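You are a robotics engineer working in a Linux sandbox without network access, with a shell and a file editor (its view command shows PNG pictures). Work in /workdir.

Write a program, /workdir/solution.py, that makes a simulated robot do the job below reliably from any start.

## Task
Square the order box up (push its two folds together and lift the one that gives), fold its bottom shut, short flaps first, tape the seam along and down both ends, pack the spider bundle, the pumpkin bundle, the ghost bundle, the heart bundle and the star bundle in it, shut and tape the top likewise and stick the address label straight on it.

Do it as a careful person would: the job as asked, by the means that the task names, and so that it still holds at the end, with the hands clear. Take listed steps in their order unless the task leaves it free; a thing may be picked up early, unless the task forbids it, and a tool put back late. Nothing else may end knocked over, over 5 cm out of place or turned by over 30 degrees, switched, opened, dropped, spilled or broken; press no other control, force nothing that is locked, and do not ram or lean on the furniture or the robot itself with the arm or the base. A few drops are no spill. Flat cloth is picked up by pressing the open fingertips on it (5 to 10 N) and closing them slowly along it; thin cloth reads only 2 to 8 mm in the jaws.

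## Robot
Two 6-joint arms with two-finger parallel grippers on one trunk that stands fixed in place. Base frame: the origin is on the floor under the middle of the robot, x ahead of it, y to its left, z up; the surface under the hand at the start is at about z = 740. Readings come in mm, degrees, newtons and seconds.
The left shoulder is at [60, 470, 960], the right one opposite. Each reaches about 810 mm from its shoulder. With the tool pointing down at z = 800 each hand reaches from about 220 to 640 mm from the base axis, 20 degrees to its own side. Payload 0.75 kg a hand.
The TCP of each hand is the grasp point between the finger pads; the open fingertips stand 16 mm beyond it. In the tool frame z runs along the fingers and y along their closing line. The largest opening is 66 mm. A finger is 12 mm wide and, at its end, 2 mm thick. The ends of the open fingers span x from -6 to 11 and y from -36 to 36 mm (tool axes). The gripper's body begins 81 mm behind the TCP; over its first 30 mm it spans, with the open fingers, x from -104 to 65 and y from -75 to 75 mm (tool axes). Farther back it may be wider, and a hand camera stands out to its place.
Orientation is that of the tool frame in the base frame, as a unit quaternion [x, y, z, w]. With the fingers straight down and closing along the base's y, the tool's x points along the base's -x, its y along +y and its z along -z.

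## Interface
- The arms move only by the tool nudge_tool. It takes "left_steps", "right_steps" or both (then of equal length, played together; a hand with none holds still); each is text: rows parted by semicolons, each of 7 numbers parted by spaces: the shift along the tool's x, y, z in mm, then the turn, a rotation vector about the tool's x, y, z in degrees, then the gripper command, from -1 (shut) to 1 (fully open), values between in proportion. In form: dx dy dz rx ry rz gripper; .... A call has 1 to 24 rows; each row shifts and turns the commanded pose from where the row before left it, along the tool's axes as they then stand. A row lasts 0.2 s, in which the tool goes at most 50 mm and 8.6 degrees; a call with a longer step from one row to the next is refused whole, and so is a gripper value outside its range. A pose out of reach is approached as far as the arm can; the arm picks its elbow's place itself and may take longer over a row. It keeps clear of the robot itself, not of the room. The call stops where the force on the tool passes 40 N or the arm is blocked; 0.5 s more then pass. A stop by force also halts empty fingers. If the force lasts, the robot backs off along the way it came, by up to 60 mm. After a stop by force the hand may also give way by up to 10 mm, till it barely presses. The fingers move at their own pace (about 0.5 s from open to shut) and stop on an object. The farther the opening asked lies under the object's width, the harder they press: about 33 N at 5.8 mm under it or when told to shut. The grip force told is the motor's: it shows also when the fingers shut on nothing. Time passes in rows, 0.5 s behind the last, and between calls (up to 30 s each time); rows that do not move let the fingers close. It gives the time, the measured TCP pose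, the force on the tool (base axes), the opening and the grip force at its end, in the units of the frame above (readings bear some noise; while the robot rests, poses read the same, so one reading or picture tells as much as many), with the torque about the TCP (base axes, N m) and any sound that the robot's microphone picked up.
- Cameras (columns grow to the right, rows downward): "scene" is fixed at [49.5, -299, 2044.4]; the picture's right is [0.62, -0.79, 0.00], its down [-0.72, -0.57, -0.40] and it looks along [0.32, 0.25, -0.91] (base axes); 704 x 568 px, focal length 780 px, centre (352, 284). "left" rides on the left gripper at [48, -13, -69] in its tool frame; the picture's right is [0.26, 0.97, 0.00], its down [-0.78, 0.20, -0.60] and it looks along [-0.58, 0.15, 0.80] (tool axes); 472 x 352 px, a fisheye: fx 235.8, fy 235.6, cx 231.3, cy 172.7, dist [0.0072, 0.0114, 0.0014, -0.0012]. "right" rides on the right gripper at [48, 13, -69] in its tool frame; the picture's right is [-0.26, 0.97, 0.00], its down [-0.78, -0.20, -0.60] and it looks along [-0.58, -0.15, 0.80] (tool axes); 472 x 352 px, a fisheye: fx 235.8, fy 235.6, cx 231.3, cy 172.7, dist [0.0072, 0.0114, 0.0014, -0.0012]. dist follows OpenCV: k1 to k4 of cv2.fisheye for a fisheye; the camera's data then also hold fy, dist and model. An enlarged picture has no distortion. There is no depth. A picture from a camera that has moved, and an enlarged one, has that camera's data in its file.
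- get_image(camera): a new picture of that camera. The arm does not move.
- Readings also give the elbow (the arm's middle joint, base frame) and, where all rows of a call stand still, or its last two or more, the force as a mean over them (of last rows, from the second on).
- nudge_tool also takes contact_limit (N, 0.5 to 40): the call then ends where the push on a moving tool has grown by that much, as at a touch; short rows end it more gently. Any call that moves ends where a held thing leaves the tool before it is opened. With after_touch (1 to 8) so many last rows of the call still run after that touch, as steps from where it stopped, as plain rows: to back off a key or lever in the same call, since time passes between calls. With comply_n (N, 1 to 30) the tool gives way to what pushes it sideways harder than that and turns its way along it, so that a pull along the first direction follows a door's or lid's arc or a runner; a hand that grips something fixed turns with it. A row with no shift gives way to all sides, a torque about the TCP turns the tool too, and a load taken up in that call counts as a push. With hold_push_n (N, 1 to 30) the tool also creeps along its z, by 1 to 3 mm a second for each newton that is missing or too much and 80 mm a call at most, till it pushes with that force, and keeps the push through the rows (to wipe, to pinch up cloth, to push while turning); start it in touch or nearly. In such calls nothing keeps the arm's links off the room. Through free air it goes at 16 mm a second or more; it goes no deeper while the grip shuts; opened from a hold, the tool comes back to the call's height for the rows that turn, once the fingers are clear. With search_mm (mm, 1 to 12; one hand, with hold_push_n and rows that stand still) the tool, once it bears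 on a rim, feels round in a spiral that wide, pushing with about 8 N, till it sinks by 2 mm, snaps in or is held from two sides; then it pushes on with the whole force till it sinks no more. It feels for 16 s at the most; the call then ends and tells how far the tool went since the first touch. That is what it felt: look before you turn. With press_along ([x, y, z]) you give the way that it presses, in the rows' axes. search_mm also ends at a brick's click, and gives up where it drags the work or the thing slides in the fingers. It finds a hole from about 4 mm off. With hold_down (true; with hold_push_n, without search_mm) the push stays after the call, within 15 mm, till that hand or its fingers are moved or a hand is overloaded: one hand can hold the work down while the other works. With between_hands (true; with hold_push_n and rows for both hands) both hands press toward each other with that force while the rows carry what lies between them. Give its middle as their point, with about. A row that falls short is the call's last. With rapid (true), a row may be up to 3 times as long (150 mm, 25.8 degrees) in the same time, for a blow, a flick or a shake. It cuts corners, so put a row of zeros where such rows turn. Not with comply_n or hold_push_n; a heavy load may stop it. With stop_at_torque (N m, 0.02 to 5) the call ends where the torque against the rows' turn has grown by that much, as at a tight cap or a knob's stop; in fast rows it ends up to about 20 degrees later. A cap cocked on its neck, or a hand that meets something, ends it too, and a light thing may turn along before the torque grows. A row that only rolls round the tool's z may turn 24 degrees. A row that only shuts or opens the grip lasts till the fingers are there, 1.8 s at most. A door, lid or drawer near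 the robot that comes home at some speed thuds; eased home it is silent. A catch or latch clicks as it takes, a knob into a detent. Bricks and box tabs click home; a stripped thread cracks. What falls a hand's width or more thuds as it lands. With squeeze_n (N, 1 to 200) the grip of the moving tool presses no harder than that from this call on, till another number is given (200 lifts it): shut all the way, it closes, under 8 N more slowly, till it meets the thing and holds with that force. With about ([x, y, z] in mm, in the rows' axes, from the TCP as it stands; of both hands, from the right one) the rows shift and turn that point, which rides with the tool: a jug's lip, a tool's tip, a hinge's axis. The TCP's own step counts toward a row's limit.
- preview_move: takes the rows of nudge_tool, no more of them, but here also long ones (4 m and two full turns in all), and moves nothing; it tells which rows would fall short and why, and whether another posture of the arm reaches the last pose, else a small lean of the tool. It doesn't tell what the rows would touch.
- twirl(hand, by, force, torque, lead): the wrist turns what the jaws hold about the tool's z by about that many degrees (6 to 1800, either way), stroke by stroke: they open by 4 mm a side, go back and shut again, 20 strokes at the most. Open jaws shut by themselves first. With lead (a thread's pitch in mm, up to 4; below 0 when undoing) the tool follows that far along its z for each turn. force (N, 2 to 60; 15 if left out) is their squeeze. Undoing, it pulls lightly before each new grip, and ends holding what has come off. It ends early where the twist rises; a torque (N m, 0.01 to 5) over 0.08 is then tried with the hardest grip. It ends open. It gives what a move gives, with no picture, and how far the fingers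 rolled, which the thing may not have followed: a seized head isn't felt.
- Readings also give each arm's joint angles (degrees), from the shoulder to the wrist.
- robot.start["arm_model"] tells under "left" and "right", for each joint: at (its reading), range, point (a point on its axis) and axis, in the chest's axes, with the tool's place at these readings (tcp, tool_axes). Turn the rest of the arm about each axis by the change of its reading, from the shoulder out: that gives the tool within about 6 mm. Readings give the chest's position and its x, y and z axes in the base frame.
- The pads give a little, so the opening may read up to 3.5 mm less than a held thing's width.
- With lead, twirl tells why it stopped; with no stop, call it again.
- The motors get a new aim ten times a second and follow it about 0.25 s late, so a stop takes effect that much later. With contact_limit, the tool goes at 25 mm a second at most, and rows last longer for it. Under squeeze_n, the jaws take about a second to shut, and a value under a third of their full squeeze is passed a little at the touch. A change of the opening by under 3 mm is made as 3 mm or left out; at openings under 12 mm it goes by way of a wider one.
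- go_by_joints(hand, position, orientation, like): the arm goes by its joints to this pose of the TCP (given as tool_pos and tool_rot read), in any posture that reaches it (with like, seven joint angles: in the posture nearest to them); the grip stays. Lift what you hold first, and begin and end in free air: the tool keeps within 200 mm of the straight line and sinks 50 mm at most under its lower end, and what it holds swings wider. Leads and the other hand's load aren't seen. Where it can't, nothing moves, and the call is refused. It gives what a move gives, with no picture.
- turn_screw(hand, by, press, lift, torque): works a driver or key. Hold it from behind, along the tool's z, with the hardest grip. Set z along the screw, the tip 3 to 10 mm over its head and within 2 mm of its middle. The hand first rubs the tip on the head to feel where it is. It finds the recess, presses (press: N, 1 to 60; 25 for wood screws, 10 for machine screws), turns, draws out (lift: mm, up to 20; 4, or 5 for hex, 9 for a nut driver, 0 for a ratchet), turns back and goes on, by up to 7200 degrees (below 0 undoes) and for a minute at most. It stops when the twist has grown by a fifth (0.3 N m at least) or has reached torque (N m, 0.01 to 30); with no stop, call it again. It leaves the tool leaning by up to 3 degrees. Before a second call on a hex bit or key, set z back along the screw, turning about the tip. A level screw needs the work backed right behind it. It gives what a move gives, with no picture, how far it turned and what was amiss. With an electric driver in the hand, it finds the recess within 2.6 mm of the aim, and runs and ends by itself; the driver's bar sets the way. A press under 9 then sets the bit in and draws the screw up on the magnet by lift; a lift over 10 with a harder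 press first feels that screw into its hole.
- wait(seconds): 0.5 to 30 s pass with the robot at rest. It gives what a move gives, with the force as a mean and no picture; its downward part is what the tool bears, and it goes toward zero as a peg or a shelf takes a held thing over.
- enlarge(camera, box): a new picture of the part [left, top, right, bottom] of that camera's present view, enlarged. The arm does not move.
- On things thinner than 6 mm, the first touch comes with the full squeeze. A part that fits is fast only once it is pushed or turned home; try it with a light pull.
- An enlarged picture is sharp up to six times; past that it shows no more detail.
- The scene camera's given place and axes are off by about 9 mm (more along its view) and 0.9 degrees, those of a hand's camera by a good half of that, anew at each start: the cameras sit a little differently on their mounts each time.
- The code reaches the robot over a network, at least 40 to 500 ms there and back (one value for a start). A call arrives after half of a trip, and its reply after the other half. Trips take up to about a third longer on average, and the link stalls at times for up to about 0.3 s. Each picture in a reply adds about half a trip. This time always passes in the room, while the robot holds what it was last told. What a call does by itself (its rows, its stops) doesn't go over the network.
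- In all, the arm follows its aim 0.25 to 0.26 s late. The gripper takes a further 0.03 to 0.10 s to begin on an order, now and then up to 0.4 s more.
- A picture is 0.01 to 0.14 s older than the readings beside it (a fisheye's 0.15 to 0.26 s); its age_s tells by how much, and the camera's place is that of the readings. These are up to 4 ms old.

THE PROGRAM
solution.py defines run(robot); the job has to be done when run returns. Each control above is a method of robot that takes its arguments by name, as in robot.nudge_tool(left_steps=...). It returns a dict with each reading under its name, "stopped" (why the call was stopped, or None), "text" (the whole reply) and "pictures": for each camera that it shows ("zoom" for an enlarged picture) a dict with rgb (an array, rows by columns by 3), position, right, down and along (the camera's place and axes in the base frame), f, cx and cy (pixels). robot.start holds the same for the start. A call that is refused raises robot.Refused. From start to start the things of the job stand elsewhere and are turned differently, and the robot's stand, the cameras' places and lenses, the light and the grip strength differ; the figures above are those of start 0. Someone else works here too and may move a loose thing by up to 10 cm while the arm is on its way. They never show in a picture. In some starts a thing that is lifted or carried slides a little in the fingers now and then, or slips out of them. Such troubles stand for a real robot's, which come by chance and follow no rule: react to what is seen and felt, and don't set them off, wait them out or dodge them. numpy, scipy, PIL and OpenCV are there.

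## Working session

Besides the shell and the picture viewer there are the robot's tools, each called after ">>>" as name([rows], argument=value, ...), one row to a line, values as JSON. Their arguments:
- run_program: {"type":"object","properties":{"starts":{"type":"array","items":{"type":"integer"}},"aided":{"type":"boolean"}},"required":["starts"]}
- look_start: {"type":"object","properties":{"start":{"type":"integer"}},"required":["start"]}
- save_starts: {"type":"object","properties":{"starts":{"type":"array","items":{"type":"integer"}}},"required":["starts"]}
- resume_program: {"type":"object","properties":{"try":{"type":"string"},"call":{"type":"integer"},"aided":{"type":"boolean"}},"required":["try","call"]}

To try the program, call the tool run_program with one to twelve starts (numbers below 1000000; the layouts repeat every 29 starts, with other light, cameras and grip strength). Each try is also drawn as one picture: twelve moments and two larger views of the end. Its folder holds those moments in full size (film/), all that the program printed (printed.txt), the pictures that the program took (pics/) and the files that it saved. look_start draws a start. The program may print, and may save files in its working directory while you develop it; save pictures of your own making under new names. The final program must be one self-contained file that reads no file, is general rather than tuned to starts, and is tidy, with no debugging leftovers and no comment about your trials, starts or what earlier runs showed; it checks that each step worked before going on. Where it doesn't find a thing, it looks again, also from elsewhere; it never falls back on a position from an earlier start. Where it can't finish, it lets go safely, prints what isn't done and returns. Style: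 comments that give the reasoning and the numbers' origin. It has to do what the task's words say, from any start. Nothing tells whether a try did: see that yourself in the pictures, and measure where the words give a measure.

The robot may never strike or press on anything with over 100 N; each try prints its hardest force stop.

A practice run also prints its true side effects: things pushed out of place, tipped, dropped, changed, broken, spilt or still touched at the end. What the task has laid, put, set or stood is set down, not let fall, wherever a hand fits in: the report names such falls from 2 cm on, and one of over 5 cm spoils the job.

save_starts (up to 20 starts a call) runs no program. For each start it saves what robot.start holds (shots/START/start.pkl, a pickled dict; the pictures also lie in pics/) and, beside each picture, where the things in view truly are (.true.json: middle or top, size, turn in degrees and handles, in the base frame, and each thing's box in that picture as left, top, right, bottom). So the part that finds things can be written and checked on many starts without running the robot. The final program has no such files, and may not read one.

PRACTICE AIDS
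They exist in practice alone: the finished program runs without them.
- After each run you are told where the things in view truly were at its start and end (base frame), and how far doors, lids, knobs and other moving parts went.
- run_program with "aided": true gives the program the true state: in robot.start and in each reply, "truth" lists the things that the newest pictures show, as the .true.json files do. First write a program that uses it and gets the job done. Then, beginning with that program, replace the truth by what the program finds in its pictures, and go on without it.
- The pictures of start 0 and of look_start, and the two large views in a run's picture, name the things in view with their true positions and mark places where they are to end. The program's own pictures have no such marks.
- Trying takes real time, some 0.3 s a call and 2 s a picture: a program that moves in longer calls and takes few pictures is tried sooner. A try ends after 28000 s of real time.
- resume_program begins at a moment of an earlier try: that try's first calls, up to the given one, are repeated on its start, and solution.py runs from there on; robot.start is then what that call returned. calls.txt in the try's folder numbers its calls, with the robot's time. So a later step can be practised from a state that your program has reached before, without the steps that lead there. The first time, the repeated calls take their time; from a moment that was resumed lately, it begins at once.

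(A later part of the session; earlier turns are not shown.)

View /workdir/v/a.png

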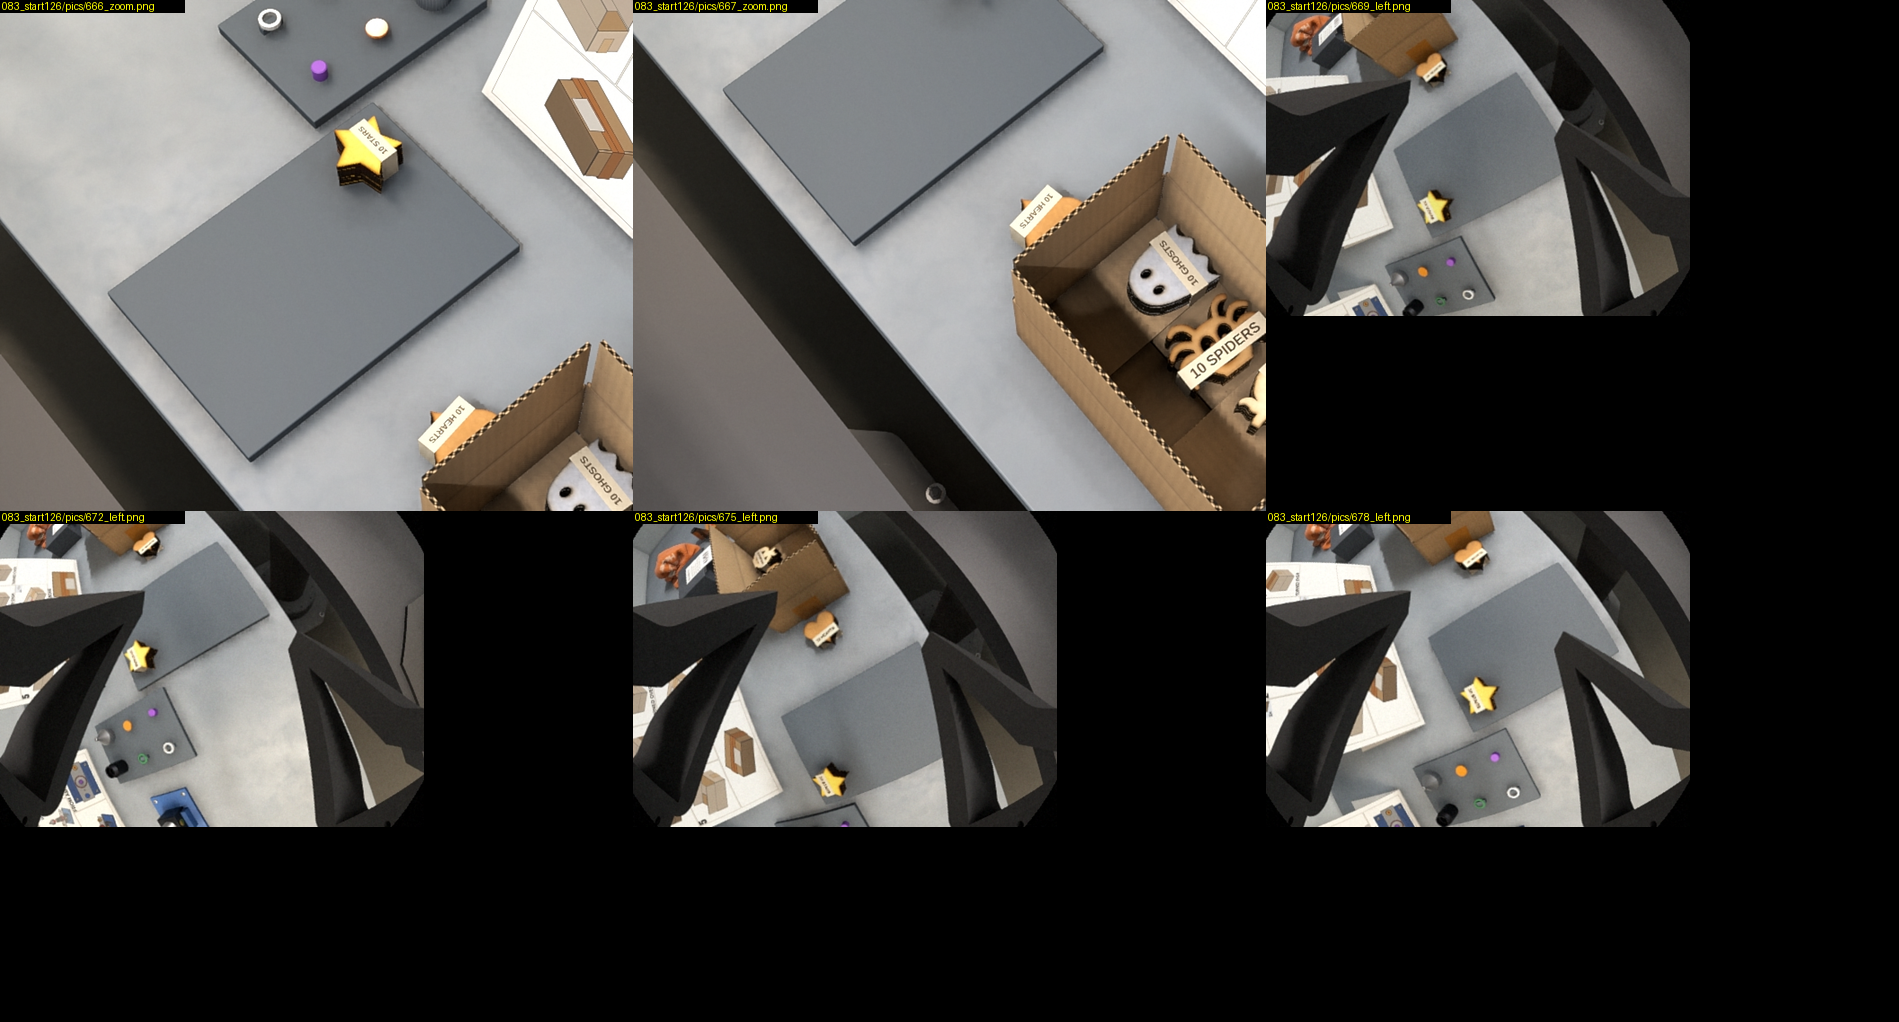

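```bash
cd /workdir; for s in 126 131 133 134 137 139 140 143 144 138 124 129; do echo "== $s"; grep -E "trying again|taping again|FAILED|STOP|thud|tape \[" runs/083_start$s/log.txt | cut -c1-230; done
```

```text
== 126
241 tape [ 9.  9.  9.  9.  9.  1. -0. -0.]
241 tape [4. 4. 4. 4. 4. 4. 4. 4.]
241 tape [7. 8. 8. 8. 8. 8. 8. 8. 8. 7. 7. 7. 7. 7. 7. 7. 7. 7. 8. 8. 8. 8. 8. 8. 8.]
241 no tape; trying again
333 tape [ 9.  9.  9.  9.  9.  0. -0.  0.]
333 tape [4. 4. 4. 4. 4. 4. 4. 4.]
333 tape [7. 8. 8. 8. 8. 8. 8. 8. 8. 7. 8. 7. 7. 7. 7. 7. 7. 7. 7. 8. 8. 8. 8. 8. 8.]
333 no tape; trying again
431 tape [9. 9. 9. 9. 9. 9. 9. 8.]
431 tape [4. 4. 4. 4. 4. 4. 4. 4.]
431 tape [7. 8. 8. 8. 8. 8. 8. 8. 7. 7. 7. 7. 7. 7. 7. 7. 7. 7. 8. 8. 8. 8. 8. 8. 8.]
455 tape [ 0.  1.  1.  1.  3.  0. -0.  0. -0. -0.  0.  0.  0.  0.  0.  0.  0. -0. -0. -0. -1. -1. -1. -0. -1.]
590 the fingers have missed the heart bundle; trying again ['attempt', 'stow', 'take_bundle']
625 the next bundle is not to be found; trying again ['attempt', 'locate_bundles', 'seek']
659 the next bundle is not to be found; trying again ['attempt', 'locate_bundles', 'seek']
693 the next bundle is not to be found; trying again ['attempt', 'locate_bundles', 'seek']
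727 FAILED pack the heart bundle Trouble('the next bundle is not to be found') [('again', 1814), ('attempt', 2421), ('locate_bundles', 2450), ('seek', 1492)]
== 131
236 tape [9. 9. 9. 9. 9. 9. 9. 9.]
236 tape [4. 4. 4. 4. 4. 4. 3. 4.]
236 tape [7. 9. 9. 8. 8. 8. 8. 8. 8. 8. 8. 8. 8. 8. 8. 8. 8. 8. 8. 8. 9. 8. 8. 8. 3.]
258 tape [ 0.  0.  1.  1.  3.  0. -0. -0.  0. -2.  0.  1.  0.  0.  2. -0.  0.  1.  0. -0. -0.  1. -0. -0.  0.]
603 tape [7. 6. 6. 6. 6. 5. 6. 5.]
603 tape [4. 4. 3. 3. 5. 6. 6. 6.]
603 tape [8. 8. 8. 8. 8. 8. 8. 8. 8. 8. 8. 8. 8. 8. 8. 8. 9. 8. 8. 8. 9. 8. 9. 8. 5.]
== 133
253 tape [9. 9. 8. 8. 9. 9. 9. 9.]
253 tape [5. 5. 5. 5. 5. 5. 4. 4.]
253 tape [7. 8. 7. 7. 8. 7. 7. 7. 7. 8. 8. 8. 8. 8. 8. 8. 8. 8. 8. 8. 8. 8. 8. 8. 6.]
277 tape [ 1.  1.  0.  0.  2.  0.  0. -0. -0. -2.  0.  0.  1.  0.  0.  0.  0.  1.  1. -0. -0. -0. -1. -0. nan]
676 tape [6. 6. 6. 6. 5. 5. 5. 5.]
676 tape [4. 4. 4. 3. 4. 6. 5. 6.]
676 tape [ 9.  8.  8.  8.  8.  8.  8.  7.  8.  8.  8.  8.  8.  8.  8.  8.  8.  8.  9.  8.  9.  9.  9.  9. 13.]
730 the label does not lie straight on the box; trying again ['rub_label']
758 the label does not lie straight on the box; trying again ['rub_label']
786 FAILED stick the label on Trouble('the label does not lie straight on the box') [('stick_label', 2545), ('again', 2773), ('again', 1814), ('rub_label', 2624)]
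== 134
250 tape [9. 8. 8. 8. 8. 7. 7. 8.]
250 tape [4. 5. 4. 4. 4. 4. 4. 4.]
250 tape [8. 8. 8. 8. 8. 8. 8. 8. 8. 8. 8. 8. 8. 8. 8. 8. 8. 8. 8. 8. 8. 8. 8. 8. 7.]
275 tape [ 0.  0.  2.  2.  2.  3.  0. -0. -0. -1.  0.  0.  0.  0.  2.  0.  0.  1. -0. -0. -0. -0. -0. -0. -4.]
631 tape [5. 4. 5. 5. 6. 5. 4. 5.]
631 tape [4. 4. 4. 3. 4. 6. 5. 5.]
631 tape [ 9.  8.  8.  8.  8.  8.  8.  8.  8.  8.  8.  8.  8.  8.  8.  8.  8.  8.  8.  8.  8.  8.  8.  9. 11.]
== 137
38   STOP stopped in row 3 (right hand): the force on the tool passed its limit at 40 N (the readings are from after the stop); the commanded pose is now the me
38 stopped in row 3 (right hand): the force on the tool passed its limit at 40 N (the readings are from after the stop); the commanded pose is now the measured one; trying again ['attempt', 'open_folds', 'set_stop']
292 tape [9. 9. 9. 9. 9. 9. 9. 9.]
292 tape [-1.  0.  0. -0. -0.  4.  4.  4.]
292 tape [8. 8. 8. 8. 8. 8. 7. 7. 7. 7. 7. 7. 7. 7. 7. 7. 8. 8. 8. 8. 8. 8. 8. 9. 9.]
292 no tape; trying again
390 tape [9. 9. 9. 9. 9. 9. 9. 9.]
390 tape [-1.  0.  0.  0.  0.  4.  3.  5.]
390 tape [8. 8. 8. 8. 8. 8. 8. 8. 7. 7. 7. 7. 7. 7. 7. 7. 8. 8. 8. 8. 9. 8. 8. 8. 9.]
390 no tape; trying again
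482 tape [9. 9. 9. 9. 9. 9. 9. 9.]
482 tape [4. 4. 4. 4. 3. 4. 4. 4.]
482 tape [8. 8. 8. 8. 7. 7. 7. 7. 7. 7. 7. 7. 7. 7. 7. 7. 7. 8. 8. 8. 8. 8. 8. 9. 9.]
508 tape [ 0.  0.  0.  1.  4. -0.  0. -0.  0.  0.  0.  0.  0.  0.  0.  0.  0.  0. -0. -0. -0. -1.  0. -0. -1.]
867 tape [7. 6. 6. 6. 5. 5. 5. 5.]
867 tape [0. 0. 0. 0. 2. 6. 6. 6.]
867 tape [9. 8. 8. 8. 8. 8. 7. 7. 7. 7. 7. 7. 8. 8. 8. 7. 8. 8. 8. 9. 9. 8. 9. 9. 9.]
867 no tape; trying again
981 tape [7. 7. 6. 6. 5. 5. 5. 5.]
981 tape [ 0.  0.  0. -0.  5.  6.  5.  6.]
981 tape [9. 8. 8. 8. 8. 8. 7. 7. 7. 7. 7. 7. 7. 8. 8. 8. 8. 8. 9. 8. 8. 8. 8. 9. 9.]
981 no tape; trying again
1073 tape [7. 7. 6. 6. 6. 5. 5. 5.]
1073 tape [4. 3. 3. 3. 5. 5. 5. 5.]
1073 tape [9. 8. 8. 8. 8. 8. 8. 7. 7. 7. 7. 8. 7. 7. 8. 8. 8. 8. 8. 8. 9. 9. 8. 9. 9.]
== 139
268 tape [-0. -0. -0.  0.  0.  0.  0.  0.]
268 tape [ 0.  0. -0.  0. -0.  0. -0.  0.]
268 tape [-0. -0. -0.  0.  0.  0.  0.  1.  4.  4.  3.  3.  4.  4.  4.  1.  1.  1.  0.  1.  0.  0.  0.  0. -0.]
268 no tape; trying again
357 tape [9. 9. 9. 9. 9. 9. 9. 8.]
357 tape [4. 5. 4. 4. 4. 4. 4. 3.]
357 tape [8. 7. 7. 7. 6. 7. 7. 7. 7. 7. 7. 7. 7. 7. 8. 8. 8. 8. 8. 8. 8. 9. 8. 9. 9.]
381 tape [ 0. -0.  0.  0.  2.  0.  0. -0. -0.  0.  0.  0.  0.  0.  0.  1.  0.  0. -0. -0. -0.  0. -1. -0. -1.]
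547   STOP stopped in row 3 (left hand): the held thing left the tool; the commanded pose is now the measured one
547 stopped in row 3 (left hand): the held thing left the tool; the commanded pose is now the measured one; trying again ['attempt', 'hand_over', 'take_bundle']
766 tape [7. 7. 6. 6. 6. 5. 5. 5.]
766 tape [4. 3. 3. 3. 5. 6. 5. 5.]
766 tape [8. 8. 8. 8. 7. 7. 7. 7. 7. 7. 7. 7. 8. 8. 8. 8. 8. 8. 8. 8. 8. 8. 9. 9. 9.]
== 140
264 tape [8. 8. 7. 8. 7. 7. 7. 7.]
264 tape [5. 4. 4. 4. 4. 5. 4. 4.]
264 tape [6. 9. 8. 8. 7. 7. 7. 7. 7. 7. 8. 7. 7. 8. 8. 8. 8. 8. 8. 9. 9. 9. 9. 9. 9.]
288 tape [ 1.  1.  1.  1.  3.  0. -0.  0.  0. -2.  0.  1.  0.  2.  0.  0.  1.  2. -0.  0.  0. -0. -0. -0. -2.]
672 tape [6. 5. 5. 5. 5. 5. 5. 5.]
672 tape [3. 3. 4. 3. 3. 6. 6. 6.]
672 tape [8. 8. 8. 8. 8. 8. 8. 8. 7. 8. 8. 8. 8. 8. 8. 8. 8. 8. 8. 8. 9. 8. 9. 9. 9.]
== 143
263 tape [9. 8. 9. 8. 9. 1. 0. 0.]
263 tape [6. 4. 4. 4. 4. 4. 3. 4.]
263 tape [6. 8. 8. 8. 7. 7. 7. 7. 7. 7. 7. 7. 7. 8. 8. 8. 8. 8. 8. 9. 8. 9. 8. 8. 9.]
263 no tape; trying again
355 tape [8. 9. 8. 9. 8. 8. 8. 8.]
355 tape [6. 4. 4. 4. 4. 4. 4. 4.]
355 tape [6. 8. 7. 7. 7. 7. 7. 7. 7. 7. 7. 8. 7. 8. 8. 8. 8. 9. 8. 8. 8. 9. 9. 9. 9.]
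372   STOP stopped in row 3 (right hand): the force on the tool passed its limit at 40 N (the readings are from after the stop); the commanded pose is now the me
372 stopped in row 3 (right hand): the force on the tool passed its limit at 40 N (the readings are from after the stop); the commanded pose is now the measured one; trying again ['attempt', 'leave_corners', 'go']
392 tape [-1. -2. -1. -0.  0.  0. -0. -0. -1. -0. -1. -1. -0. -1. -1. -2. -1. -1. -0.  0. -0. -1.  0. -0. -2.]
729   STOP stopped in row 1 (right hand): the arm was blocked; the commanded pose is now the measured one
729 stopped in row 1 (right hand): the arm was blocked; the commanded pose is now the measured one; taping again ['tape_left_end', 'press_end', 'lead_roller']
736   STOP stopped in row 5 (right hand): the arm was blocked; the commanded pose is now the measured one
736 stopped in row 5 (right hand): the arm was blocked; the commanded pose is now the measured one; trying again ['put_gun_back', 'lay_down', 'to']
764 tape [-0. -0. -0. -0.  3.  6.  7.  6.]
764 tape [3. 3. 3. 3. 4. 5. 6. 5.]
764 tape [9. 8. 7. 7. 6. 6. 6. 7. 7. 7. 7. 8. 8. 8. 8. 8. 8. 8. 8. 8. 8. 8. 8. 8. 9.]
764 no tape; trying again
861 tape [8. 8. 8. 8. 8. 8. 8. 8.]
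861 tape [3. 4. 3. 3. 3. 5. 6. 6.]
861 tape [9. 7. 6. 6. 6. 6. 7. 7. 7. 7. 7. 7. 8. 8. 8. 8. 8. 8. 8. 8. 9. 8. 9. 9. 8.]
== 144
247 tape [ 9. 10.  9.  9.  9. 10.  9.  9.]
247 tape [4. 4. 4. 4. 3. 4. 3. 4.]
247 tape [8. 8. 9. 8. 8. 8. 8. 8. 8. 8. 8. 8. 8. 8. 8. 8. 8. 8. 8. 8. 8. 8. 8. 9. 9.]
271 tape [0. 1. 1. 1. 4. 0. 0. 0. 0. 0. 0. 0. 0. 0. 0. 1. 0. 0. 0. 0. 0. 0. 0. 0. 0.]
627 tape [6. 6. 6. 6. 6. 5. 5. 5.]
627 tape [3. 4. 3. 3. 4. 5. 6. 5.]
627 tape [8. 8. 8. 8. 8. 8. 8. 8. 8. 8. 8. 8. 8. 8. 8. 8. 8. 8. 8. 8. 8. 8. 8. 8. 8.]
== 138
236 tape [9. 9. 9. 9. 8. 9. 9. 8.]
236 tape [4. 4. 4. 4. 4. 4. 3. 4.]
236 tape [9. 8. 8. 8. 8. 8. 8. 8. 8. 8. 8. 8. 8. 9. 8. 8. 8. 9. 9. 8. 8. 9. 9. 9. 9.]
259 tape [ 0.  1.  1.  1.  3.  3.  3.  3.  0.  0.  0.  0.  0.  0.  0.  1. -0.  1. -0. -1. -0. -0. -0. -0.  2.]
429 the fingers have missed the star bundle; trying again ['attempt', 'stow', 'take_bundle']
645 tape [7. 6. 6. 6. 5. 5. 5. 5.]
645 tape [4. 3. 3. 3. 4. 5. 5. 5.]
645 tape [9. 8. 8. 8. 8. 8. 8. 8. 8. 8. 8. 8. 8. 8. 8. 8. 8. 8. 8. 8. 8. 8. 9. 9. 9.]
== 124
253 tape [9. 9. 9. 9. 8. 8. 9. 9.]
253 tape [3. 5. 5. 4. 4. 4. 4. 4.]
253 tape [7. 8. 8. 8. 8. 8. 7. 7. 7. 7. 7. 7. 7. 7. 6. 7. 7. 7. 7. 5. 5. 6. 6. 6. 5.]
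277 tape [ 1.  1.  0.  0.  3.  0.  0. -0. -1.  0.  1.  0.  0.  1.  0.  0. -1.  0. -0. -0. -0. -1. -1. -1. -0.]
463 the fingers have missed the star bundle; trying again ['attempt', 'hand_over', 'take_bundle']
695 tape [6. 6. 6. 6. 5. 5. 5. 5.]
695 tape [4. 4. 4. 4. 5. 6. 7. 6.]
695 tape [8. 8. 8. 8. 8. 8. 8. 8. 7. 7. 7. 7. 7. 7. 7. 7. 7. 7. 7. 7. 6. 6. 6. 6. 6.]
== 129
249 tape [8. 8. 8. 8. 8. 8. 8. 8.]
249 tape [4. 4. 4. 4. 4. 4. 3. 4.]
249 tape [6. 7. 7. 6. 6. 7. 7. 7. 7. 7. 7. 7. 8. 8. 8. 8. 8. 8. 8. 8. 8. 9. 9. 8. 9.]
271 tape [ 0.  1.  1.  1.  4.  2. -0. -0.  0. -0.  0. -0.  0.  0.  1.  0. -0.  2. -1. -0. -0. -0. -0. -0. -0.]
617 tape [8. 7. 7. 7. 8. 7. 7. 7.]
617 tape [3. 3. 3. 3. 3. 5. 5. 5.]
617 tape [8. 7. 6. 6. 6. 6. 6. 7. 7. 7. 7. 7. 8. 8. 8. 8. 8. 8. 8. 8. 8. 8. 8. 8. 9.]
```

```bash
cd /workdir; sed -n 275,600p src/8_job.py
```

```text
        peek()
        if norm(self.place - self.stand) > 25:
            top = Site.of(self.stand, top.c[2])
            self.go(mm=8, deg=3, touching=True, **astride_short_flaps(top, 4, 54))
            self.place = self.stand
        self.go(deg=4, touching=True, **both([astride_short_flaps(top, angle, 50) for angle in (10, 20, 30, 42)]))
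        peek()
        self.grip(left=OPEN, right=OPEN)
        self.go(**astride_short_flaps(top, 25, 115))
        self.box.shear, self.box.flaps = 89, np.array([0, 17, 0, -17.0])
        self.see(*CAMERAS, moved=(20, 8), shear=3, flaps=(3, 8, 3, 8))

    def pinch_short_flaps(self, *hands):
        self.grip(**dict.fromkeys(hands, 0))
        if not all(1 < self.arm[hand].width < 7 for hand in hands):
            raise Trouble('the fingers have missed a short flap')

    def fold_short_flaps(self):
        """Card springs back by some 50 degrees, so the flaps are pushed on into the box, to 130, and left there a
        while to creep. Both go at once: one alone would slide the box."""
        def tips(angles, off=0):
            return {hand: on_short_flap(self.top, hand, angle, off) for hand, angle in zip(HANDS, np.broadcast_to(angles, 2))}

        begin = np.minimum(self.box.flaps[[3, 1]], 17)
        # The tips come down well outside the flaps, whose lean is known to 10 degrees only.
        self.approach(lambda: {hand: pose.moved(45 * Z) for hand, pose in tips(begin, 32).items()})
        self.go(**tips(begin, 30))
        self.settle(*HANDS, mm=4)
        self.go(mm=6, touching=True, **both([tips(angles) for angles in (*np.linspace(begin, (40, 40), 5), *range(50, 101, 10))]))
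        peek()
        # The flaps may meet the bundles before the end, which does no harm.
        with contextlib.suppress(Stopped):
            self.go(mm=6, touching=True, **both([tips(angle) for angle in (110, 120, 130)]))
        peek()
        self.call('wait', seconds=20)
        self.go(mm=8, touching=True, **both([tips(angle, 1) for angle in range(120, 59, -10)]))
        self.go(**{hand: pose.moved(40 * Z) for hand, pose in tips(50, 25).items()})
        self.box.flaps = np.array([0, 80, 0, 80.0])
        self.see(*CAMERAS, moved=(20, 8), flaps=(3, 6, 3, 6))

    def fold_long_flaps(self):
        """The long flaps jam on short ones that stand up at all. So the right hand holds these down until the far
        flap lies over them, and then fetches the near one. One hand always presses the box on the table."""
        self.approach(lambda: {'left': over_long_flap(self.top, 'left', 0, 50), 'right': between_short_flaps(self.top, 85, 33)})
        top, begin = self.top, dict(zip(HANDS, np.clip(self.box.flaps[[2, 0]], 0, 30)))

        def over(hand, angle, up=0, force=0):
            return over_long_flap(top, hand, angle, up, force, self.long_flap_slant(top, hand)[0])

        def start(hand, most):
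            self.go(**{hand: over(hand, begin[hand], 10)})
            self.go(mm=5, touching=True, **{hand: [over(hand, angle, force=10) for angle in np.linspace(begin[hand] + 3, most, 5)]})
            peek()
            # A flap that gives easily lets the finger sink below its aim; one that jams holds it up.
            if self.arm[hand].pose.p[2] - self.arm[hand].aim.p[2] > 8:
                raise Trouble('a long flap jams')

        self.go(right=between_short_flaps(top, 60, 33))
        self.settle('right')
        self.go(mm=10, touching=True, right=between_short_flaps(top, 1, 33))
        self.grip(right=60)
        self.go(mm=5, touching=True, right=between_short_flaps(top, -15, 60))
        peek()
        start('left', 42)
        self.grip(right=33)
        self.go(mm=15, right=between_short_flaps(top, 100, 33).moved(-13 * top.e))
        self.box.flaps = np.array([0, 88, 42, 88], float)
        self.to(right=over('right', begin['right'], 35))
        start('right', 45)
        # Bent that far, a flap stays at about 18 degrees, and a fingertip on its face can take it on from there.
        for hand, flap in (('right', 0), ('left', 2)):
            self.go(mm=9, touching=True, **{hand: [over(hand, 30), over(hand, 18, 28)]})
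            self.box.flaps[flap] = 18
            self.to(**{hand: on_long_flap(top, hand, 15, 30).moved(25 * Z)})
            self.go(mm=12, **{hand: on_long_flap(top, hand, 15, 10)})
            self.go(mm=6, touching=True, **{hand: [on_long_flap(top, hand, angle, force=np.interp(angle, (15, 45, 81, 92), (0, 7, 7, 11)))
                                                   for angle in range(15, 93, 11)]})
            self.box.flaps[flap] = 90
            peek()
        if self.lag(*HANDS) > 16:
            raise Trouble('the long flaps do not shut')
        self.call('wait', seconds=15)
        self.go(mm=8, touching=True, **both([{hand: on_long_flap(top, hand, angle, off) for hand in HANDS}
                                             for angle, off in ((88, 0), (75, 0), (60, 0), (45, 3), (45, 45))]))
        self.box.flaps = np.array([45, 88, 45, 88.0])
        self.see(*CAMERAS, moved=(20, 8), flaps=(10, 2, 10, 2))
        if self.box.flaps[[0, 2]].min() < 25:
            raise Trouble('a long flap has sprung back')

    # ------------------------------------------------------------ taping

    def tape_seam(self):
        """Where the tape has not taken, another strip goes over it. It takes within some 14 mm of the seam only, and
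        the gun swings toward the robot when it is pressed, so the roller is aimed a little beyond."""
        shapes = with_flaps((45, 88, 45, 88), (90, 90, 90, 90))
        for self.aside in (7, 13, 2, 10, 5):
            self.again(lambda: self.slide_box(self.choose_taping()), shapes)
            self.again(self.take_gun, shapes)
            try:
                self.hold_flaps()
                self.tape_right_end()
                self.tape_along()
                self.tape_left_end()
            except Trouble as trouble:
                say(f'{trouble}; taping again', [f.name for f in traceback.extract_tb(trouble.__traceback__)][1:4])
                self.back_off()
            self.again(self.put_gun_back, shapes)
            bare = self.again(self.bare_spots, shapes)
            # One spot alone may be lost in a glint.
            if not (bare[1:] & bare[:-1]).any():
                return
            say('no tape; trying again')
            self.find_box(shapes)
        if bare.sum() > 5:
            raise Trouble('the tape does not take all along')
        print('A short stretch of the tape may not have taken.')

    def take_gun(self):
        """The hand's own camera has the last word on where the handle is."""
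        arm = self.arm['right']
        if arm.load is not None and arm.width > 15:
            return
        # A gun that has slipped out goes back to where it was first taken.
        arm.carry(None, arm.way_back)
        for _ in range(4):
            self.to(right=over_gun(self.gun, self.gun_twist(self.gun)))
            view = self.view('right')
            seen = refine([view], HANDLE.plus(HUB), red_like, self.gun)
            log('gun', seen, true_thing('red tape gun'))
            if seen is not None:
                break
            self.seek_gun([view])
        else:
            raise Trouble('the tape gun does not look as it should')
        shot(view, at_place(HANDLE.plus(HUB), seen))
        self.gun, twist = seen, self.gun_twist(seen)
        self.to(right=at_handle(seen, 110, twist))
        self.go(right=at_handle(seen, 55, twist))
        self.settle('right')
        self.go(mm=12, right=at_handle(seen, 0, twist))
        self.settle('right', mm=2)
        self.grip(right=0)
        # The handle is 22 mm thick.
        if not 17 < arm.width < 26:
            raise Trouble('the fingers have missed the handle')
        arm.carry(gun_balls(HANGING), arm.way_back or [laying_gun(seen, hang, twist) for hang in np.linspace(HANG, 0, 7)])
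        self.go(mm=8, rest=3, touching=True, right=at_handle(seen, 110, twist))
        self.go(mm=20, right=at_handle(seen, 250, twist))
        self.twist = 0
        self.hold_gun(HANGING)

    def hold_gun(self, grasp):
        arm, self.grasp = self.arm['right'], grasp
        arm.carry(gun_balls(grasp), arm.way_back, grasp.p + grasp.R @ ROLLER)

    def put_gun_back(self):
        self.take_gun()
        self.lay_down('right', self.arm['right'].way_back, 130, 54)
        peek()
        log('gun', self.gun, true_thing('red tape gun'))

    def see_gun(self, mm, deg):
        """Measure how the gun sits in the fingers. The left camera looks along the seam, the scene camera across it."""
        tool, grasp = self.arm['right'].pose, self.grasp
        views = [self.view('left', masked=()), self.view('scene', self.arm['right'].point, bare=True)]

        def changed(x):
            R = turn(x[3:]) @ grasp.R
            return Pose(grasp.p + x[:3] + (grasp.R - R) @ ROLLER / 4, R)

        def solids_at(x):
            return TAPE.placed(*changed(x)[:2]).placed(tool.p, tool.R)

        fit = fit_outline(views, solids_at, lambda x: [view.eye for view in views], tape_like, np.zeros(6),
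                          np.diag([mm, mm / 2, mm, deg, deg, deg]) ** 2)
        shot_all(views, solids_at(fit.x))
        log('gunfit', fit.good, fit.points, '%.2f' % fit.share, fit.x)
        if fit.share > 0.3:
            self.hold_gun(changed(fit.x))
        log('roller', self.roller(), true_roller(self))

    def twist_gun(self, deg):
        """Reckon with another twist. Some 3 N across the roller are enough to twist the handle between the narrow
        pads by 8 to 11 degrees, about the fingers' length; that also sets the roller askew."""
        R = spin(2, deg - self.twist) @ self.grasp.R
        self.hold_gun(Pose(self.grasp.p + (self.grasp.R - R) @ (32 * X), R))
        self.twist = deg

    def roller(self):
        """Where the roller's axis is by the readings: (u, e, z) from the middle of the shut flaps' surface."""
        top = self.top
        return (self.arm['right'].point - top.at(0, 0, 1.5 * CARD)) @ np.column_stack([top.u, top.e, Z])

    def lead_roller(self, u, heights, lean, force=0):
        """Move it through these heights, with the corrections made so far. Gives what it misses the last one by."""
        top = self.top.moved((self.aside + self.drift[1]) * self.top.e + self.drift[0] * self.top.u + (self.drift[2] + self.sunk) * Z)
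        self.go(mm=6, deg=3, touching=True, right=[with_roller(top, self.grasp, u, z, lean, force) for z in heights])
        return self.roller() - [u, self.aside, heights[-1] + self.sunk]

    def roll(self, u, z, lean=8, force=0):
        """Bring the roller's axis there. The tape's pull and the joints' friction put it off by up to 15 mm, which
        the readings show, so the aim is corrected. Pressing down, the aim follows the roller's height instead."""
        self.sunk *= force > 0
        for _ in range(4):
            miss = self.lead_roller(u, [z], lean, force)
            self.sunk = np.clip(self.sunk + 0.7 * miss[2] * (force > 0), -12, 12)
            self.drift = np.clip(self.drift - 0.7 * miss * [1, 1, force == 0], -24, 24)
            if norm(miss * [1, 1.7, 1]) < 5:
                break
        log('roll', (u, z, lean, force), self.roller(), self.drift, '%.0f' % self.sunk, true_roller(self))

    def press_end(self, side, lean, *heights):
        """Roll over an end wall from height to height, 3 mm deeper each time (1.3 N), until the tape is heard to
        come off the roll. It takes from about 3 N on, and at twice that the gun slips in the fingers. So the first,
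        short stretch finds the force, and the second gets little more."""
        for stretch, strokes in ((heights[:2], 9), (heights[1:], 3)):
            for _ in range(strokes):
                self.heard = ''
                miss = self.lead_roller(side * ON_WALL, stretch, lean)
                self.drift = self.drift - [3 * side, 0.7 * miss[1], 0.7 * miss[2]]
                log('press', side, stretch, self.roller(), self.drift, 'F%.0f' % (self.arm['right'].force @ self.top.u), true_roller(self), self.heard)
                if 'rip' in self.heard:
                    break

    def hold_flaps(self):
        """The left hand shuts both long flaps, and keeps the box from sliding under the gun."""
        self.approach(lambda: {'left': across_seam(self.top, 110)}, flaps=(5, 1, 5, 1))
        top = self.top
        self.go(mm=8, touching=True, left=[across_seam(top, 60), across_seam(top, 0, 5), across_seam(top, 0, 17)])
        self.box.flaps = np.full(4, 90.0)
        self.see('left', 'scene', moved=(10, 4), flaps=1)

    def tape_right_end(self):
        """Up the right end wall, over the edge in the air (pressed, the roller jams there), and the first 60 mm of the seam.
        The tape bridges up to 60 mm between two places where it has taken."""
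        self.drift = ZERO
        self.to(right=with_roller(self.top, self.grasp, 110, 70))
        for z, mm, deg in ((35, 8, 4), (28, 4, 2)):
            self.go(right=with_roller(self.top, self.grasp, 100, z))
            self.see_gun(mm, deg)
        self.go(right=[with_roller(self.top, self.grasp, *point) for point in ((150, 30), (145, -45, -6))])
        self.roll(ON_WALL + 10, -54, -6)
        free = self.drift
        self.twist_gun(-11)
        self.press_end(1, 0, -57, -42, -7)
        self.twist_gun(-3)
        self.drift = np.r_[free[0], self.drift[1:]]
        self.roll(ON_WALL + 2, 28)
        self.roll(95, 28)
        self.see_gun(3, 3)
        self.twist_gun(0)
        for u in (95, 56):
            self.roll(u, ROLLER_RADIUS, force=7)

    def tape_along(self):
        """That much tape holds the flaps shut, so the left hand can make way."""
        top = self.top
        self.go(mm=10, touching=True, left=[across_seam(top, 0), across_seam(top, 45)])
        self.go(left=beside_seam(top, 40))
        self.go(mm=8, touching=True, left=[beside_seam(top, 0), beside_seam(top, 0, 17)])
        self.look('scene', moved=(6, 2), flaps=1)
        for u, lean in ((16, 8), (-24, 12), (-62, 18), (-101, 26)):
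            self.roll(u, ROLLER_RADIUS, lean, 7)

    def tape_left_end(self):
        """Down the left end wall with the gun laid back, which keeps its blade off. Raised again, it cuts the tape."""
        top = self.top
        # Pressed along the seam, the gun has swung by 3 mm more.
        self.aside += 3
        self.roll(-108, 30, 42)
        self.roll(-ON_WALL - 14, 22, 62)
        self.roll(-ON_WALL - 14, -10, 64)
        free = self.drift
        self.lead_roller(-ON_WALL - 4, [-10], 64)
        self.twist_gun(8.5)
        self.press_end(-1, 61, -9, -24, -56)
        for lean in (42, 28):
            self.lead_roller(-ON_WALL - 7, [-55], lean)
        self.drift = free
        self.roll(-ON_WALL - 30, -50, 30)
        self.roll(-ON_WALL - 100, -10, 20)
        self.roll(-ON_WALL - 70, 70)
        self.go(mm=10, left=[beside_seam(top, 0), beside_seam(top, 60)])

    def bare_spots(self):
        """For a row of spots up the left end, along the seam and down the right end: whether they lack tape."""
        self.to(**{hand: facing_end(self.top, hand) for hand in HANDS})
        views = self.box_views(*CAMERAS)
        if not fit_box(self.rig, self.box, views, moved=(10, 4), flaps=3).good:
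            raise Trouble('the box does not look as it should')
        left, right = (self.tape_at([view], [(-SIDE[hand] * END_WALL, z) for z in range(-3, -53, -7)]) for hand, view in zip(HANDS, views))
        return np.r_[left[::-1], self.tape_at(views, SEAM), right] < 0.15

    # ------------------------------------------------------------ moving the box

    def take_corners(self, z, slope, force):
        self.approach(lambda: at_corners(Site.of(self.place, z + 60), slope, out=50), flaps=2)
        site = Site.of(self.place, z)
        self.go(**at_corners(site, slope, out=20))
        self.settle(*HANDS, mm=3)
        self.go(mm=4, touching=True, rest=2, **both([at_corners(site, slope), at_corners(site, slope, force=force)]))

    def leave_corners(self, site, slope, rolled, up):
        self.go(mm=5, touching=True, **at_corners(site, slope, rolled, out=5))
        self.go(mm=12, **both([at_corners(site.moved(rise * Z), slope, rolled, out=35) for rise in (5, up)]))

    def slide_box(self, new):
        """Shift the box between both hands, when its flaps are folded and give no hold."""
        if apart(new, self.place) < 10:
            return
        z = self.top.c[2] - 35
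        self.take_corners(z, 50, 6)
        self.go(mm=6, deg=2, touching=True, **both([at_corners(Site.of(place, z), force=6) for place in np.linspace(self.place, new, 4)]))
        self.place = new
        self.leave_corners(Site.of(new, z), 50, 0, 90)
        self.see(*CAMERAS, moved=(15, 6), flaps=4)
        if norm(self.place - new) > 25:
            raise Trouble('the box has not come along')

    def turn_over(self):
        """Hold the box between both hands and roll it over in the air, where its flaps swing clear of all.
        Its outline is the same either way up; the tape tells which it is."""
        self.packing, self.spot = self.choose_packing()
        taped, upright = {'flaps': np.full(4, 90.0), 'far_flaps': 0}, {'flaps': np.zeros(4), 'far_flaps': 90}

        def bottom_up():
```

```bash
cd /workdir; cat src/5_poses.py
```

```text
# ---------------------------------------------------------------- where the hands go, in the box's own terms

class Site(NamedTuple):
    """A point of the box, with u along its long walls (to the robot's right) and e across (away from the robot)."""
    c: np.ndarray
    u: np.ndarray
    e: np.ndarray

    @staticmethod
    def of(place, z):
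        return Site(np.array([*place[:2], z]), heading(place[2]), heading(place[2] + 90))

    def at(self, u, e, z):
        return self.c + u * self.u + e * self.e + z * Z

    def moved(self, shift):
        return self._replace(c=self.c + shift)


def on_flat_box(place, hand, u, e, lean, shear=0):
    """Shut fingertips on a spot of the flat box, which swings up if that stands open by some shear.
    The wrist leans toward its shoulder as far as the reach asks for."""
    radius = min(u + HALF_LONG, 2 * HALF_WIDE)
    spot = Site.of(place, TABLE).at(u - radius * (1 - cos(shear)), e, 9 + radius * sin(shear))
    back = unit(level(SHOULDER[hand] - spot))
    return Pose(spot, frame(leaning((back, lean)), x=back), 0)


OUTER_TIP = -OPEN / 2 * Y


def at_rising_fold(flat, shear, lean, push=ZERO):
    """The right hand open, with the edge of its outer fingertip in the notch between the two walls' edges, and the
    wrist leaning outward by so much. Past square it also leans toward the robot, for the reach."""
    R = frame(leaning((flat.u, lean), (-flat.e, np.interp(shear, (96, 125), (0, 20)))), y=-flat.u)
    notch = flat.at(HALF_LONG + 2 * HALF_WIDE * cos(shear), 0, CARD + 2 * HALF_WIDE * sin(shear))
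    return Pose(notch - R @ OUTER_TIP, R, OPEN, push)


def at_fold(flat, hand, out, up, push=0):
    """A fingertip at a fold of the flat box. It leans outward, so that an edge bears on the fold, which that can turn
    on: a flat pad would hold it shut."""
    if hand == 'right':
        return at_rising_fold(flat, 0, 22, -push * flat.u).moved(out * flat.u + (up - CARD) * Z)
    return Pose(flat.at(-HALF_LONG - out, 0, up), frame(leaning((-flat.u, 27.5)), y=-flat.u), 0, push * flat.u)


DIP = 15


def on_upper_flap(middle, rolled, depth, dip, slant):
    """Fingers over and under the lying tube's upper near flap, with the tube rolled by so much toward standing.
    They dip, which keeps the hand off the robot's plate and bends the flap up, and they come in at a slant."""
    roll = turn(-rolled * middle.u)
    way = turn(-dip * middle.u) @ (middle.e * cos(slant) - middle.u * sin(slant))
    spot = -(LONG_HINGE + FLAP - depth) * middle.e + (HALF_WIDE + CARD / 2 + 42 * sin(dip)) * Z
    return Pose(middle.c + roll @ spot, roll @ frame(way, y=turn(-dip * middle.u) @ -Z))


def standing_up(middle, stand, slant, t):
    """The hand at that flap, the part t of the way from where the tube's middle lies to 40 mm over where it shall stand."""
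    site = Site.of(middle + (stand - middle) * t, TABLE + (LONG_HINGE + FLAP - 1.5) * sin(90 * t) + (HALF_WIDE + CARD) * cos(90 * t) + 40)
    return on_upper_flap(site, 90 * t, 30, DIP - (DIP + 8) * t, slant)


def astride_short_flaps(top, angle, radius):
    """Fingers on both sides of each short flap, both flaps leaning toward the left by that angle."""
    way = Z * cos(angle) - top.u * sin(angle)
    return {hand: Pose(top.at(-side * (HALF_LONG + CARD / 2), 0, 0) + radius * way, frame(-way, x=-top.e))
            for hand, side in SIDE.items()}


def on_short_flap(top, hand, angle, off=0):
    """A shut fingertip on the outside of a short flap, or so far off it. The hand leans away from the other one and
    toward the robot, which keeps its rail and second camera off the long flaps. The push is the crease's: it bends
    with 16 N mm a degree, and by 35 degrees it has begun to yield."""
    inward = top.u * SIDE[hand]
    radius = np.interp(angle, (60, 110), (50, 40))
    way, face = Z * cos(angle) + inward * sin(angle), Z * sin(angle) - inward * cos(angle)
    force = 0 if off else np.interp(angle, (30, 60, 130), (0, 4, 9))
    return Pose(top.at(-SIDE[hand] * (HALF_LONG + CARD / 2), 28, 0) + radius * way + (5 + off) * face,
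                frame(leaning((-inward, np.interp(angle, (0, 40), (35, 17))), (-top.e, 18)), x=-top.e), 0, -force * face)


def between_short_flaps(top, up, gap):
    """Fingers in the gap between the short flaps: opened there, their backs hold both flaps down.
    The lean takes the rail out of the left finger's way."""
    return Pose(top.at(-1, 3, up), frame(leaning((top.u, 8)), x=-top.e), gap)


def over_long_flap(top, hand, angle, up=0, force=0, slant=32):
    """A shut finger laid from outside over a long flap's edge: the far one for the left hand, the near one for the
    right. Pressed down, its sloping back sends the flap inward, and the push goes into the table instead of tipping
    the light box. Both hands work at the left end, which is the one that the left hand reaches."""
    side, slope, over = SIDE[hand], np.interp(angle, (30, 42), (10, 15)), 22
    along = -92 if hand == 'left' else -55
    ahead = spin(2, slant) @ (-side * top.e)
    way, under = ahead * cos(slope) - Z * sin(slope), -ahead * sin(slope) - Z * cos(slope)
    edge = top.at(along, side * (HALF_WIDE + CARD / 2 - FLAP * sin(angle)), CARD + FLAP * cos(angle) + up)
    return Pose(edge + over * way - (2 + 0.44 * over) * under, frame(way, x=side * np.cross(ahead, Z)), 0, -force * Z)


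def on_long_flap(top, hand, angle, off=0, force=0):
    """A shut fingertip on the outside of that flap, or so far off it. It stays on one spot, since rubbing would drag
    the box. The hands face each other, or they would turn the box between them, and they lean apart."""
    out = SIDE[hand] * top.e
    way, face = Z * cos(angle) - out * sin(angle), Z * sin(angle) + out * cos(angle)
    R = frame(leaning((out, 36), (-top.u, 25)) if hand == 'left' else leaning((out, 21), (top.u, 6)), x=-top.u)
    return Pose(top.at(-55, 0, CARD) + (HALF_WIDE + CARD / 2) * out + 55 * way + (5 + off) * face, R, 0, -force * face)


def across_seam(top, up, force=0):
    """The open left fingers on both long flaps, leaning back so that the gun can come near."""
    return Pose(top.at(-20, 0, 8 + up), frame(leaning((-top.u, 42)), x=-Z), OPEN, -force * Z)


def beside_seam(top, up, force=0):
    """The open left fingers on the far long flap, leaning away from the gun's way."""
    return Pose(top.at(-10, 56, 6 + up), frame(leaning((top.e, 38), (-top.u, 15)), x=-top.e), OPEN, -force * Z)


def at_handle(gun, up=0, twist=0):
    """Fingers at the gun's handle, as near to the heavy roll as they fit, and twisted by so much against it."""
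    return Pose(Site.of(gun, TABLE + 5).at(32, 0, up), frame(-Z, x=heading(gun[2] + twist)))


def over_gun(gun, twist):
    """The right camera on the gun's handle and roll."""
    pose = at_handle(gun, 190, twist)
    return Pose(pose.p - 20 * pose.R[:, 0], pose.R @ spin(1, 25), 54)


# Lifted, the gun swings in the fingers until its handle lies against the hand: its pose in the tool's axes.
HANG = 47.5
HANGING = Pose(np.array([-11, 1, -47.0]), np.array([[cos(HANG), 0, sin(HANG)], [0, -1, 0], [sin(HANG), 0, -cos(HANG)]]).T)


def gun_balls(grasp):
    return np.column_stack([grasp.p + GUN_BALLS[:, :3] @ grasp.R.T, GUN_BALLS[:, 3]])


def with_roller(top, grasp, u, z, lean=8, force=0):
    """The pose that has the roller's axis at (u, z) from the middle of the shut flaps' surface. The handle stands up
    from it and leans by so much toward the left, which is the way that the gun goes."""
    gun = np.column_stack([top.u * sin(lean) - Z * cos(lean), top.u * cos(lean) + Z * sin(lean), -top.e])
    R = gun @ grasp.R.T
    return Pose(top.at(u, 0, 1.5 * CARD + z) - R @ (grasp.p + grasp.R @ ROLLER), R, 0, -force * Z)


def laying_gun(gun, hang, twist):
    """The hand on its arc about the gun's nose, which rests on the table while the gun swings back to level."""
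    reach = ROLLER[0] - 32
    return at_handle(gun, reach * sin(hang), twist).moved(reach * (1 - cos(hang)) * heading(gun[2] + twist))


def facing_end(top, hand):
    """The hand's camera on the end wall at its side."""
    out = -SIDE[hand] * top.u
    return Pose(top.c + (HALF_LONG + 70) * out + 25 * Z, frame(leaning((unit(level(SHOULDER[hand] - top.c)), 8)), x=out), OPEN)


# The box's outer corner from its middle, and the angle of the diagonal to its length.
CORNER = np.array([HALF_LONG, HALF_WIDE]) + CARD
DIAGONAL = yaw_of(CORNER)


def at_corners(site, slope=50, rolled=0, out=0, force=0):
    """Open fingers astride the far left and the near right corner: only the pads have any grip on the card.

    The box is rolled by so much about that diagonal. The hands swing about their fingertips meanwhile, so that they
    slope down to it before the half turn and after it.
    """
    diagonal, way = heading(yaw_of(site.u) - DIAGONAL), heading(yaw_of(site.u) - 50)
    roll, slope = turn(rolled * diagonal), slope * cos(rolled)
    tips = OPEN / 2 * (sin(50) * site.u - cos(50) * site.e) - (4 + out) * way
    return {hand: Pose(site.c - side * (norm(CORNER) * diagonal - roll @ tips),
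                       roll @ frame(side * way * cos(slope) - Z * sin(slope), x=Z), OPEN, side * force * diagonal)
            for hand, side in SIDE.items()}


def turning_over(old, new):
    """The way on which the box is lifted from one place, rolled over and landed at another, as (site, slope, rolled).

    The corners are taken about where it balances, 99 mm up before and 67 mm up after. It rolls where both hands have
    the most play in their joints, and so high that its flaps, which swing 173 mm wide, pass over the things.
    """
    start, high, end = np.r_[old, TABLE + 99], np.array([385, -105, -60, TABLE + 245]), np.r_[new + [0, 0, 2 * DIAGONAL], TABLE + 67]
    path = [(start + (high - start) * [t, t, t, min(1, 2 * t + 0.2)], 0) for t in np.linspace(0, 1, 9)]
    path += [(high, rolled) for rolled in range(10, 181, 10)]
    path += [(high + (end - high) * [t, t, t, 0.8 * t * t], 180) for t in np.linspace(0, 1, 9)[1:]] + [(end, 180)]
    return [(Site.of(at[:3], at[3]), 32 if rolled < 90 else 52, rolled) for at, rolled in path]


# The hand is 169 mm broad across its two cameras and the box 150. So it goes in with its closing line along the box,
# leaning so far toward the small camera that the large one stays above the flaps. It takes a bundle leaning alike.
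PACKING_LEAN, GRIP_DEPTH = 24, 13


def at_bundle(site, lean, tilt=0, depth=GRIP_DEPTH):
    """Fingers that close along u on a bundle whose top is at the site. The wrist leans toward e, and tilts toward u.
    The tips go past the site so far that the middle of what the leaning pads touch is at it."""
    R = turn(tilt * site.e) @ frame(leaning((site.e, lean)), x=site.e)
    return Pose(site.at(0, -depth / 2 * sin(lean) / cos(lean) - 2, -depth), R, OPEN)


def on_bundle(bundle, place, z, flip, lean=PACKING_LEAN, **how):
    """The same for a bundle at its place, where it gives the best hold; flip (0 or 180) turns the hand round."""
    return at_bundle(Site.of(place + [0, 0, bundle.closing + flip], z), lean, **how).moved(bundle.flat * heading(place[2] + 90))


def in_slot(place, bundle, flip=0):
    """A bundle's lowest edge 5 mm over the box's floor, and 6 mm or more from the long wall.
    At the ends the hand tilts, for its rail to clear the short wall."""
    column, row = bundle.slot
    tilt = 21 * column * row
    middle = Site.of(place, 0).at(62 * column, row * min(35, HALF_WIDE - 6 - bundle.length / 2), 0)
    return on_bundle(bundle, np.r_[middle[:2], place[2] + 90 + 90 * row - bundle.closing - flip],
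                     TABLE + 2 * CARD + 5 + BUNDLE_HEIGHT + 26 * abs(sin(tilt)), flip, tilt=tilt).but(gap=0)


def watching(target):
    """The left camera on a target, from where the hand is out of the right one's way."""
    p = np.array([330, 270, 1000.0])
    return Pose(p, frame(unit(target - p) + 0.3 * Z, x=Z), OPEN)


def by_short_flaps(top, up=0, bent=True):
    """Fingers on both short flaps, to carry the open box. The left hand leans out toward its far-off arm, and bends
    its flap that way once it has it."""
    upright = astride_short_flaps(top, 0, 48 + up)
    left = astride_short_flaps(top, 25, 48)['left'].moved(up * Z)
    return {**upright, 'left': left if bent else left.but(p=upright['left'].p - 6 * top.u)}


def pinching(label, u, up, gap=0, askew=0):
    """Fingers over and under a label, u from its middle along its length, if it lies by so much askew in them.
    They slope by 25 degrees, which lifts the rail off what is below."""
    return Pose(label.at(u, 0, up), spin(2, -askew) @ frame(label.u * cos(25) - Z * sin(25), y=Z), gap)


def label_site(top):
    """As the leaflet shows it: along the seam and beside it. The right hand brings it from the right."""
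    return Site(top.at(0, 37, 1.5 * CARD), -top.u, -top.e)


def on_label(label, u, e, up=0, force=0):
    """The shut left fingers, leaning so far that only their slick side rubs on the label."""
    return Pose(label.at(u, e, 2 + up), frame(leaning((label.u, 35)), y=label.u), 0, -force * Z)
```

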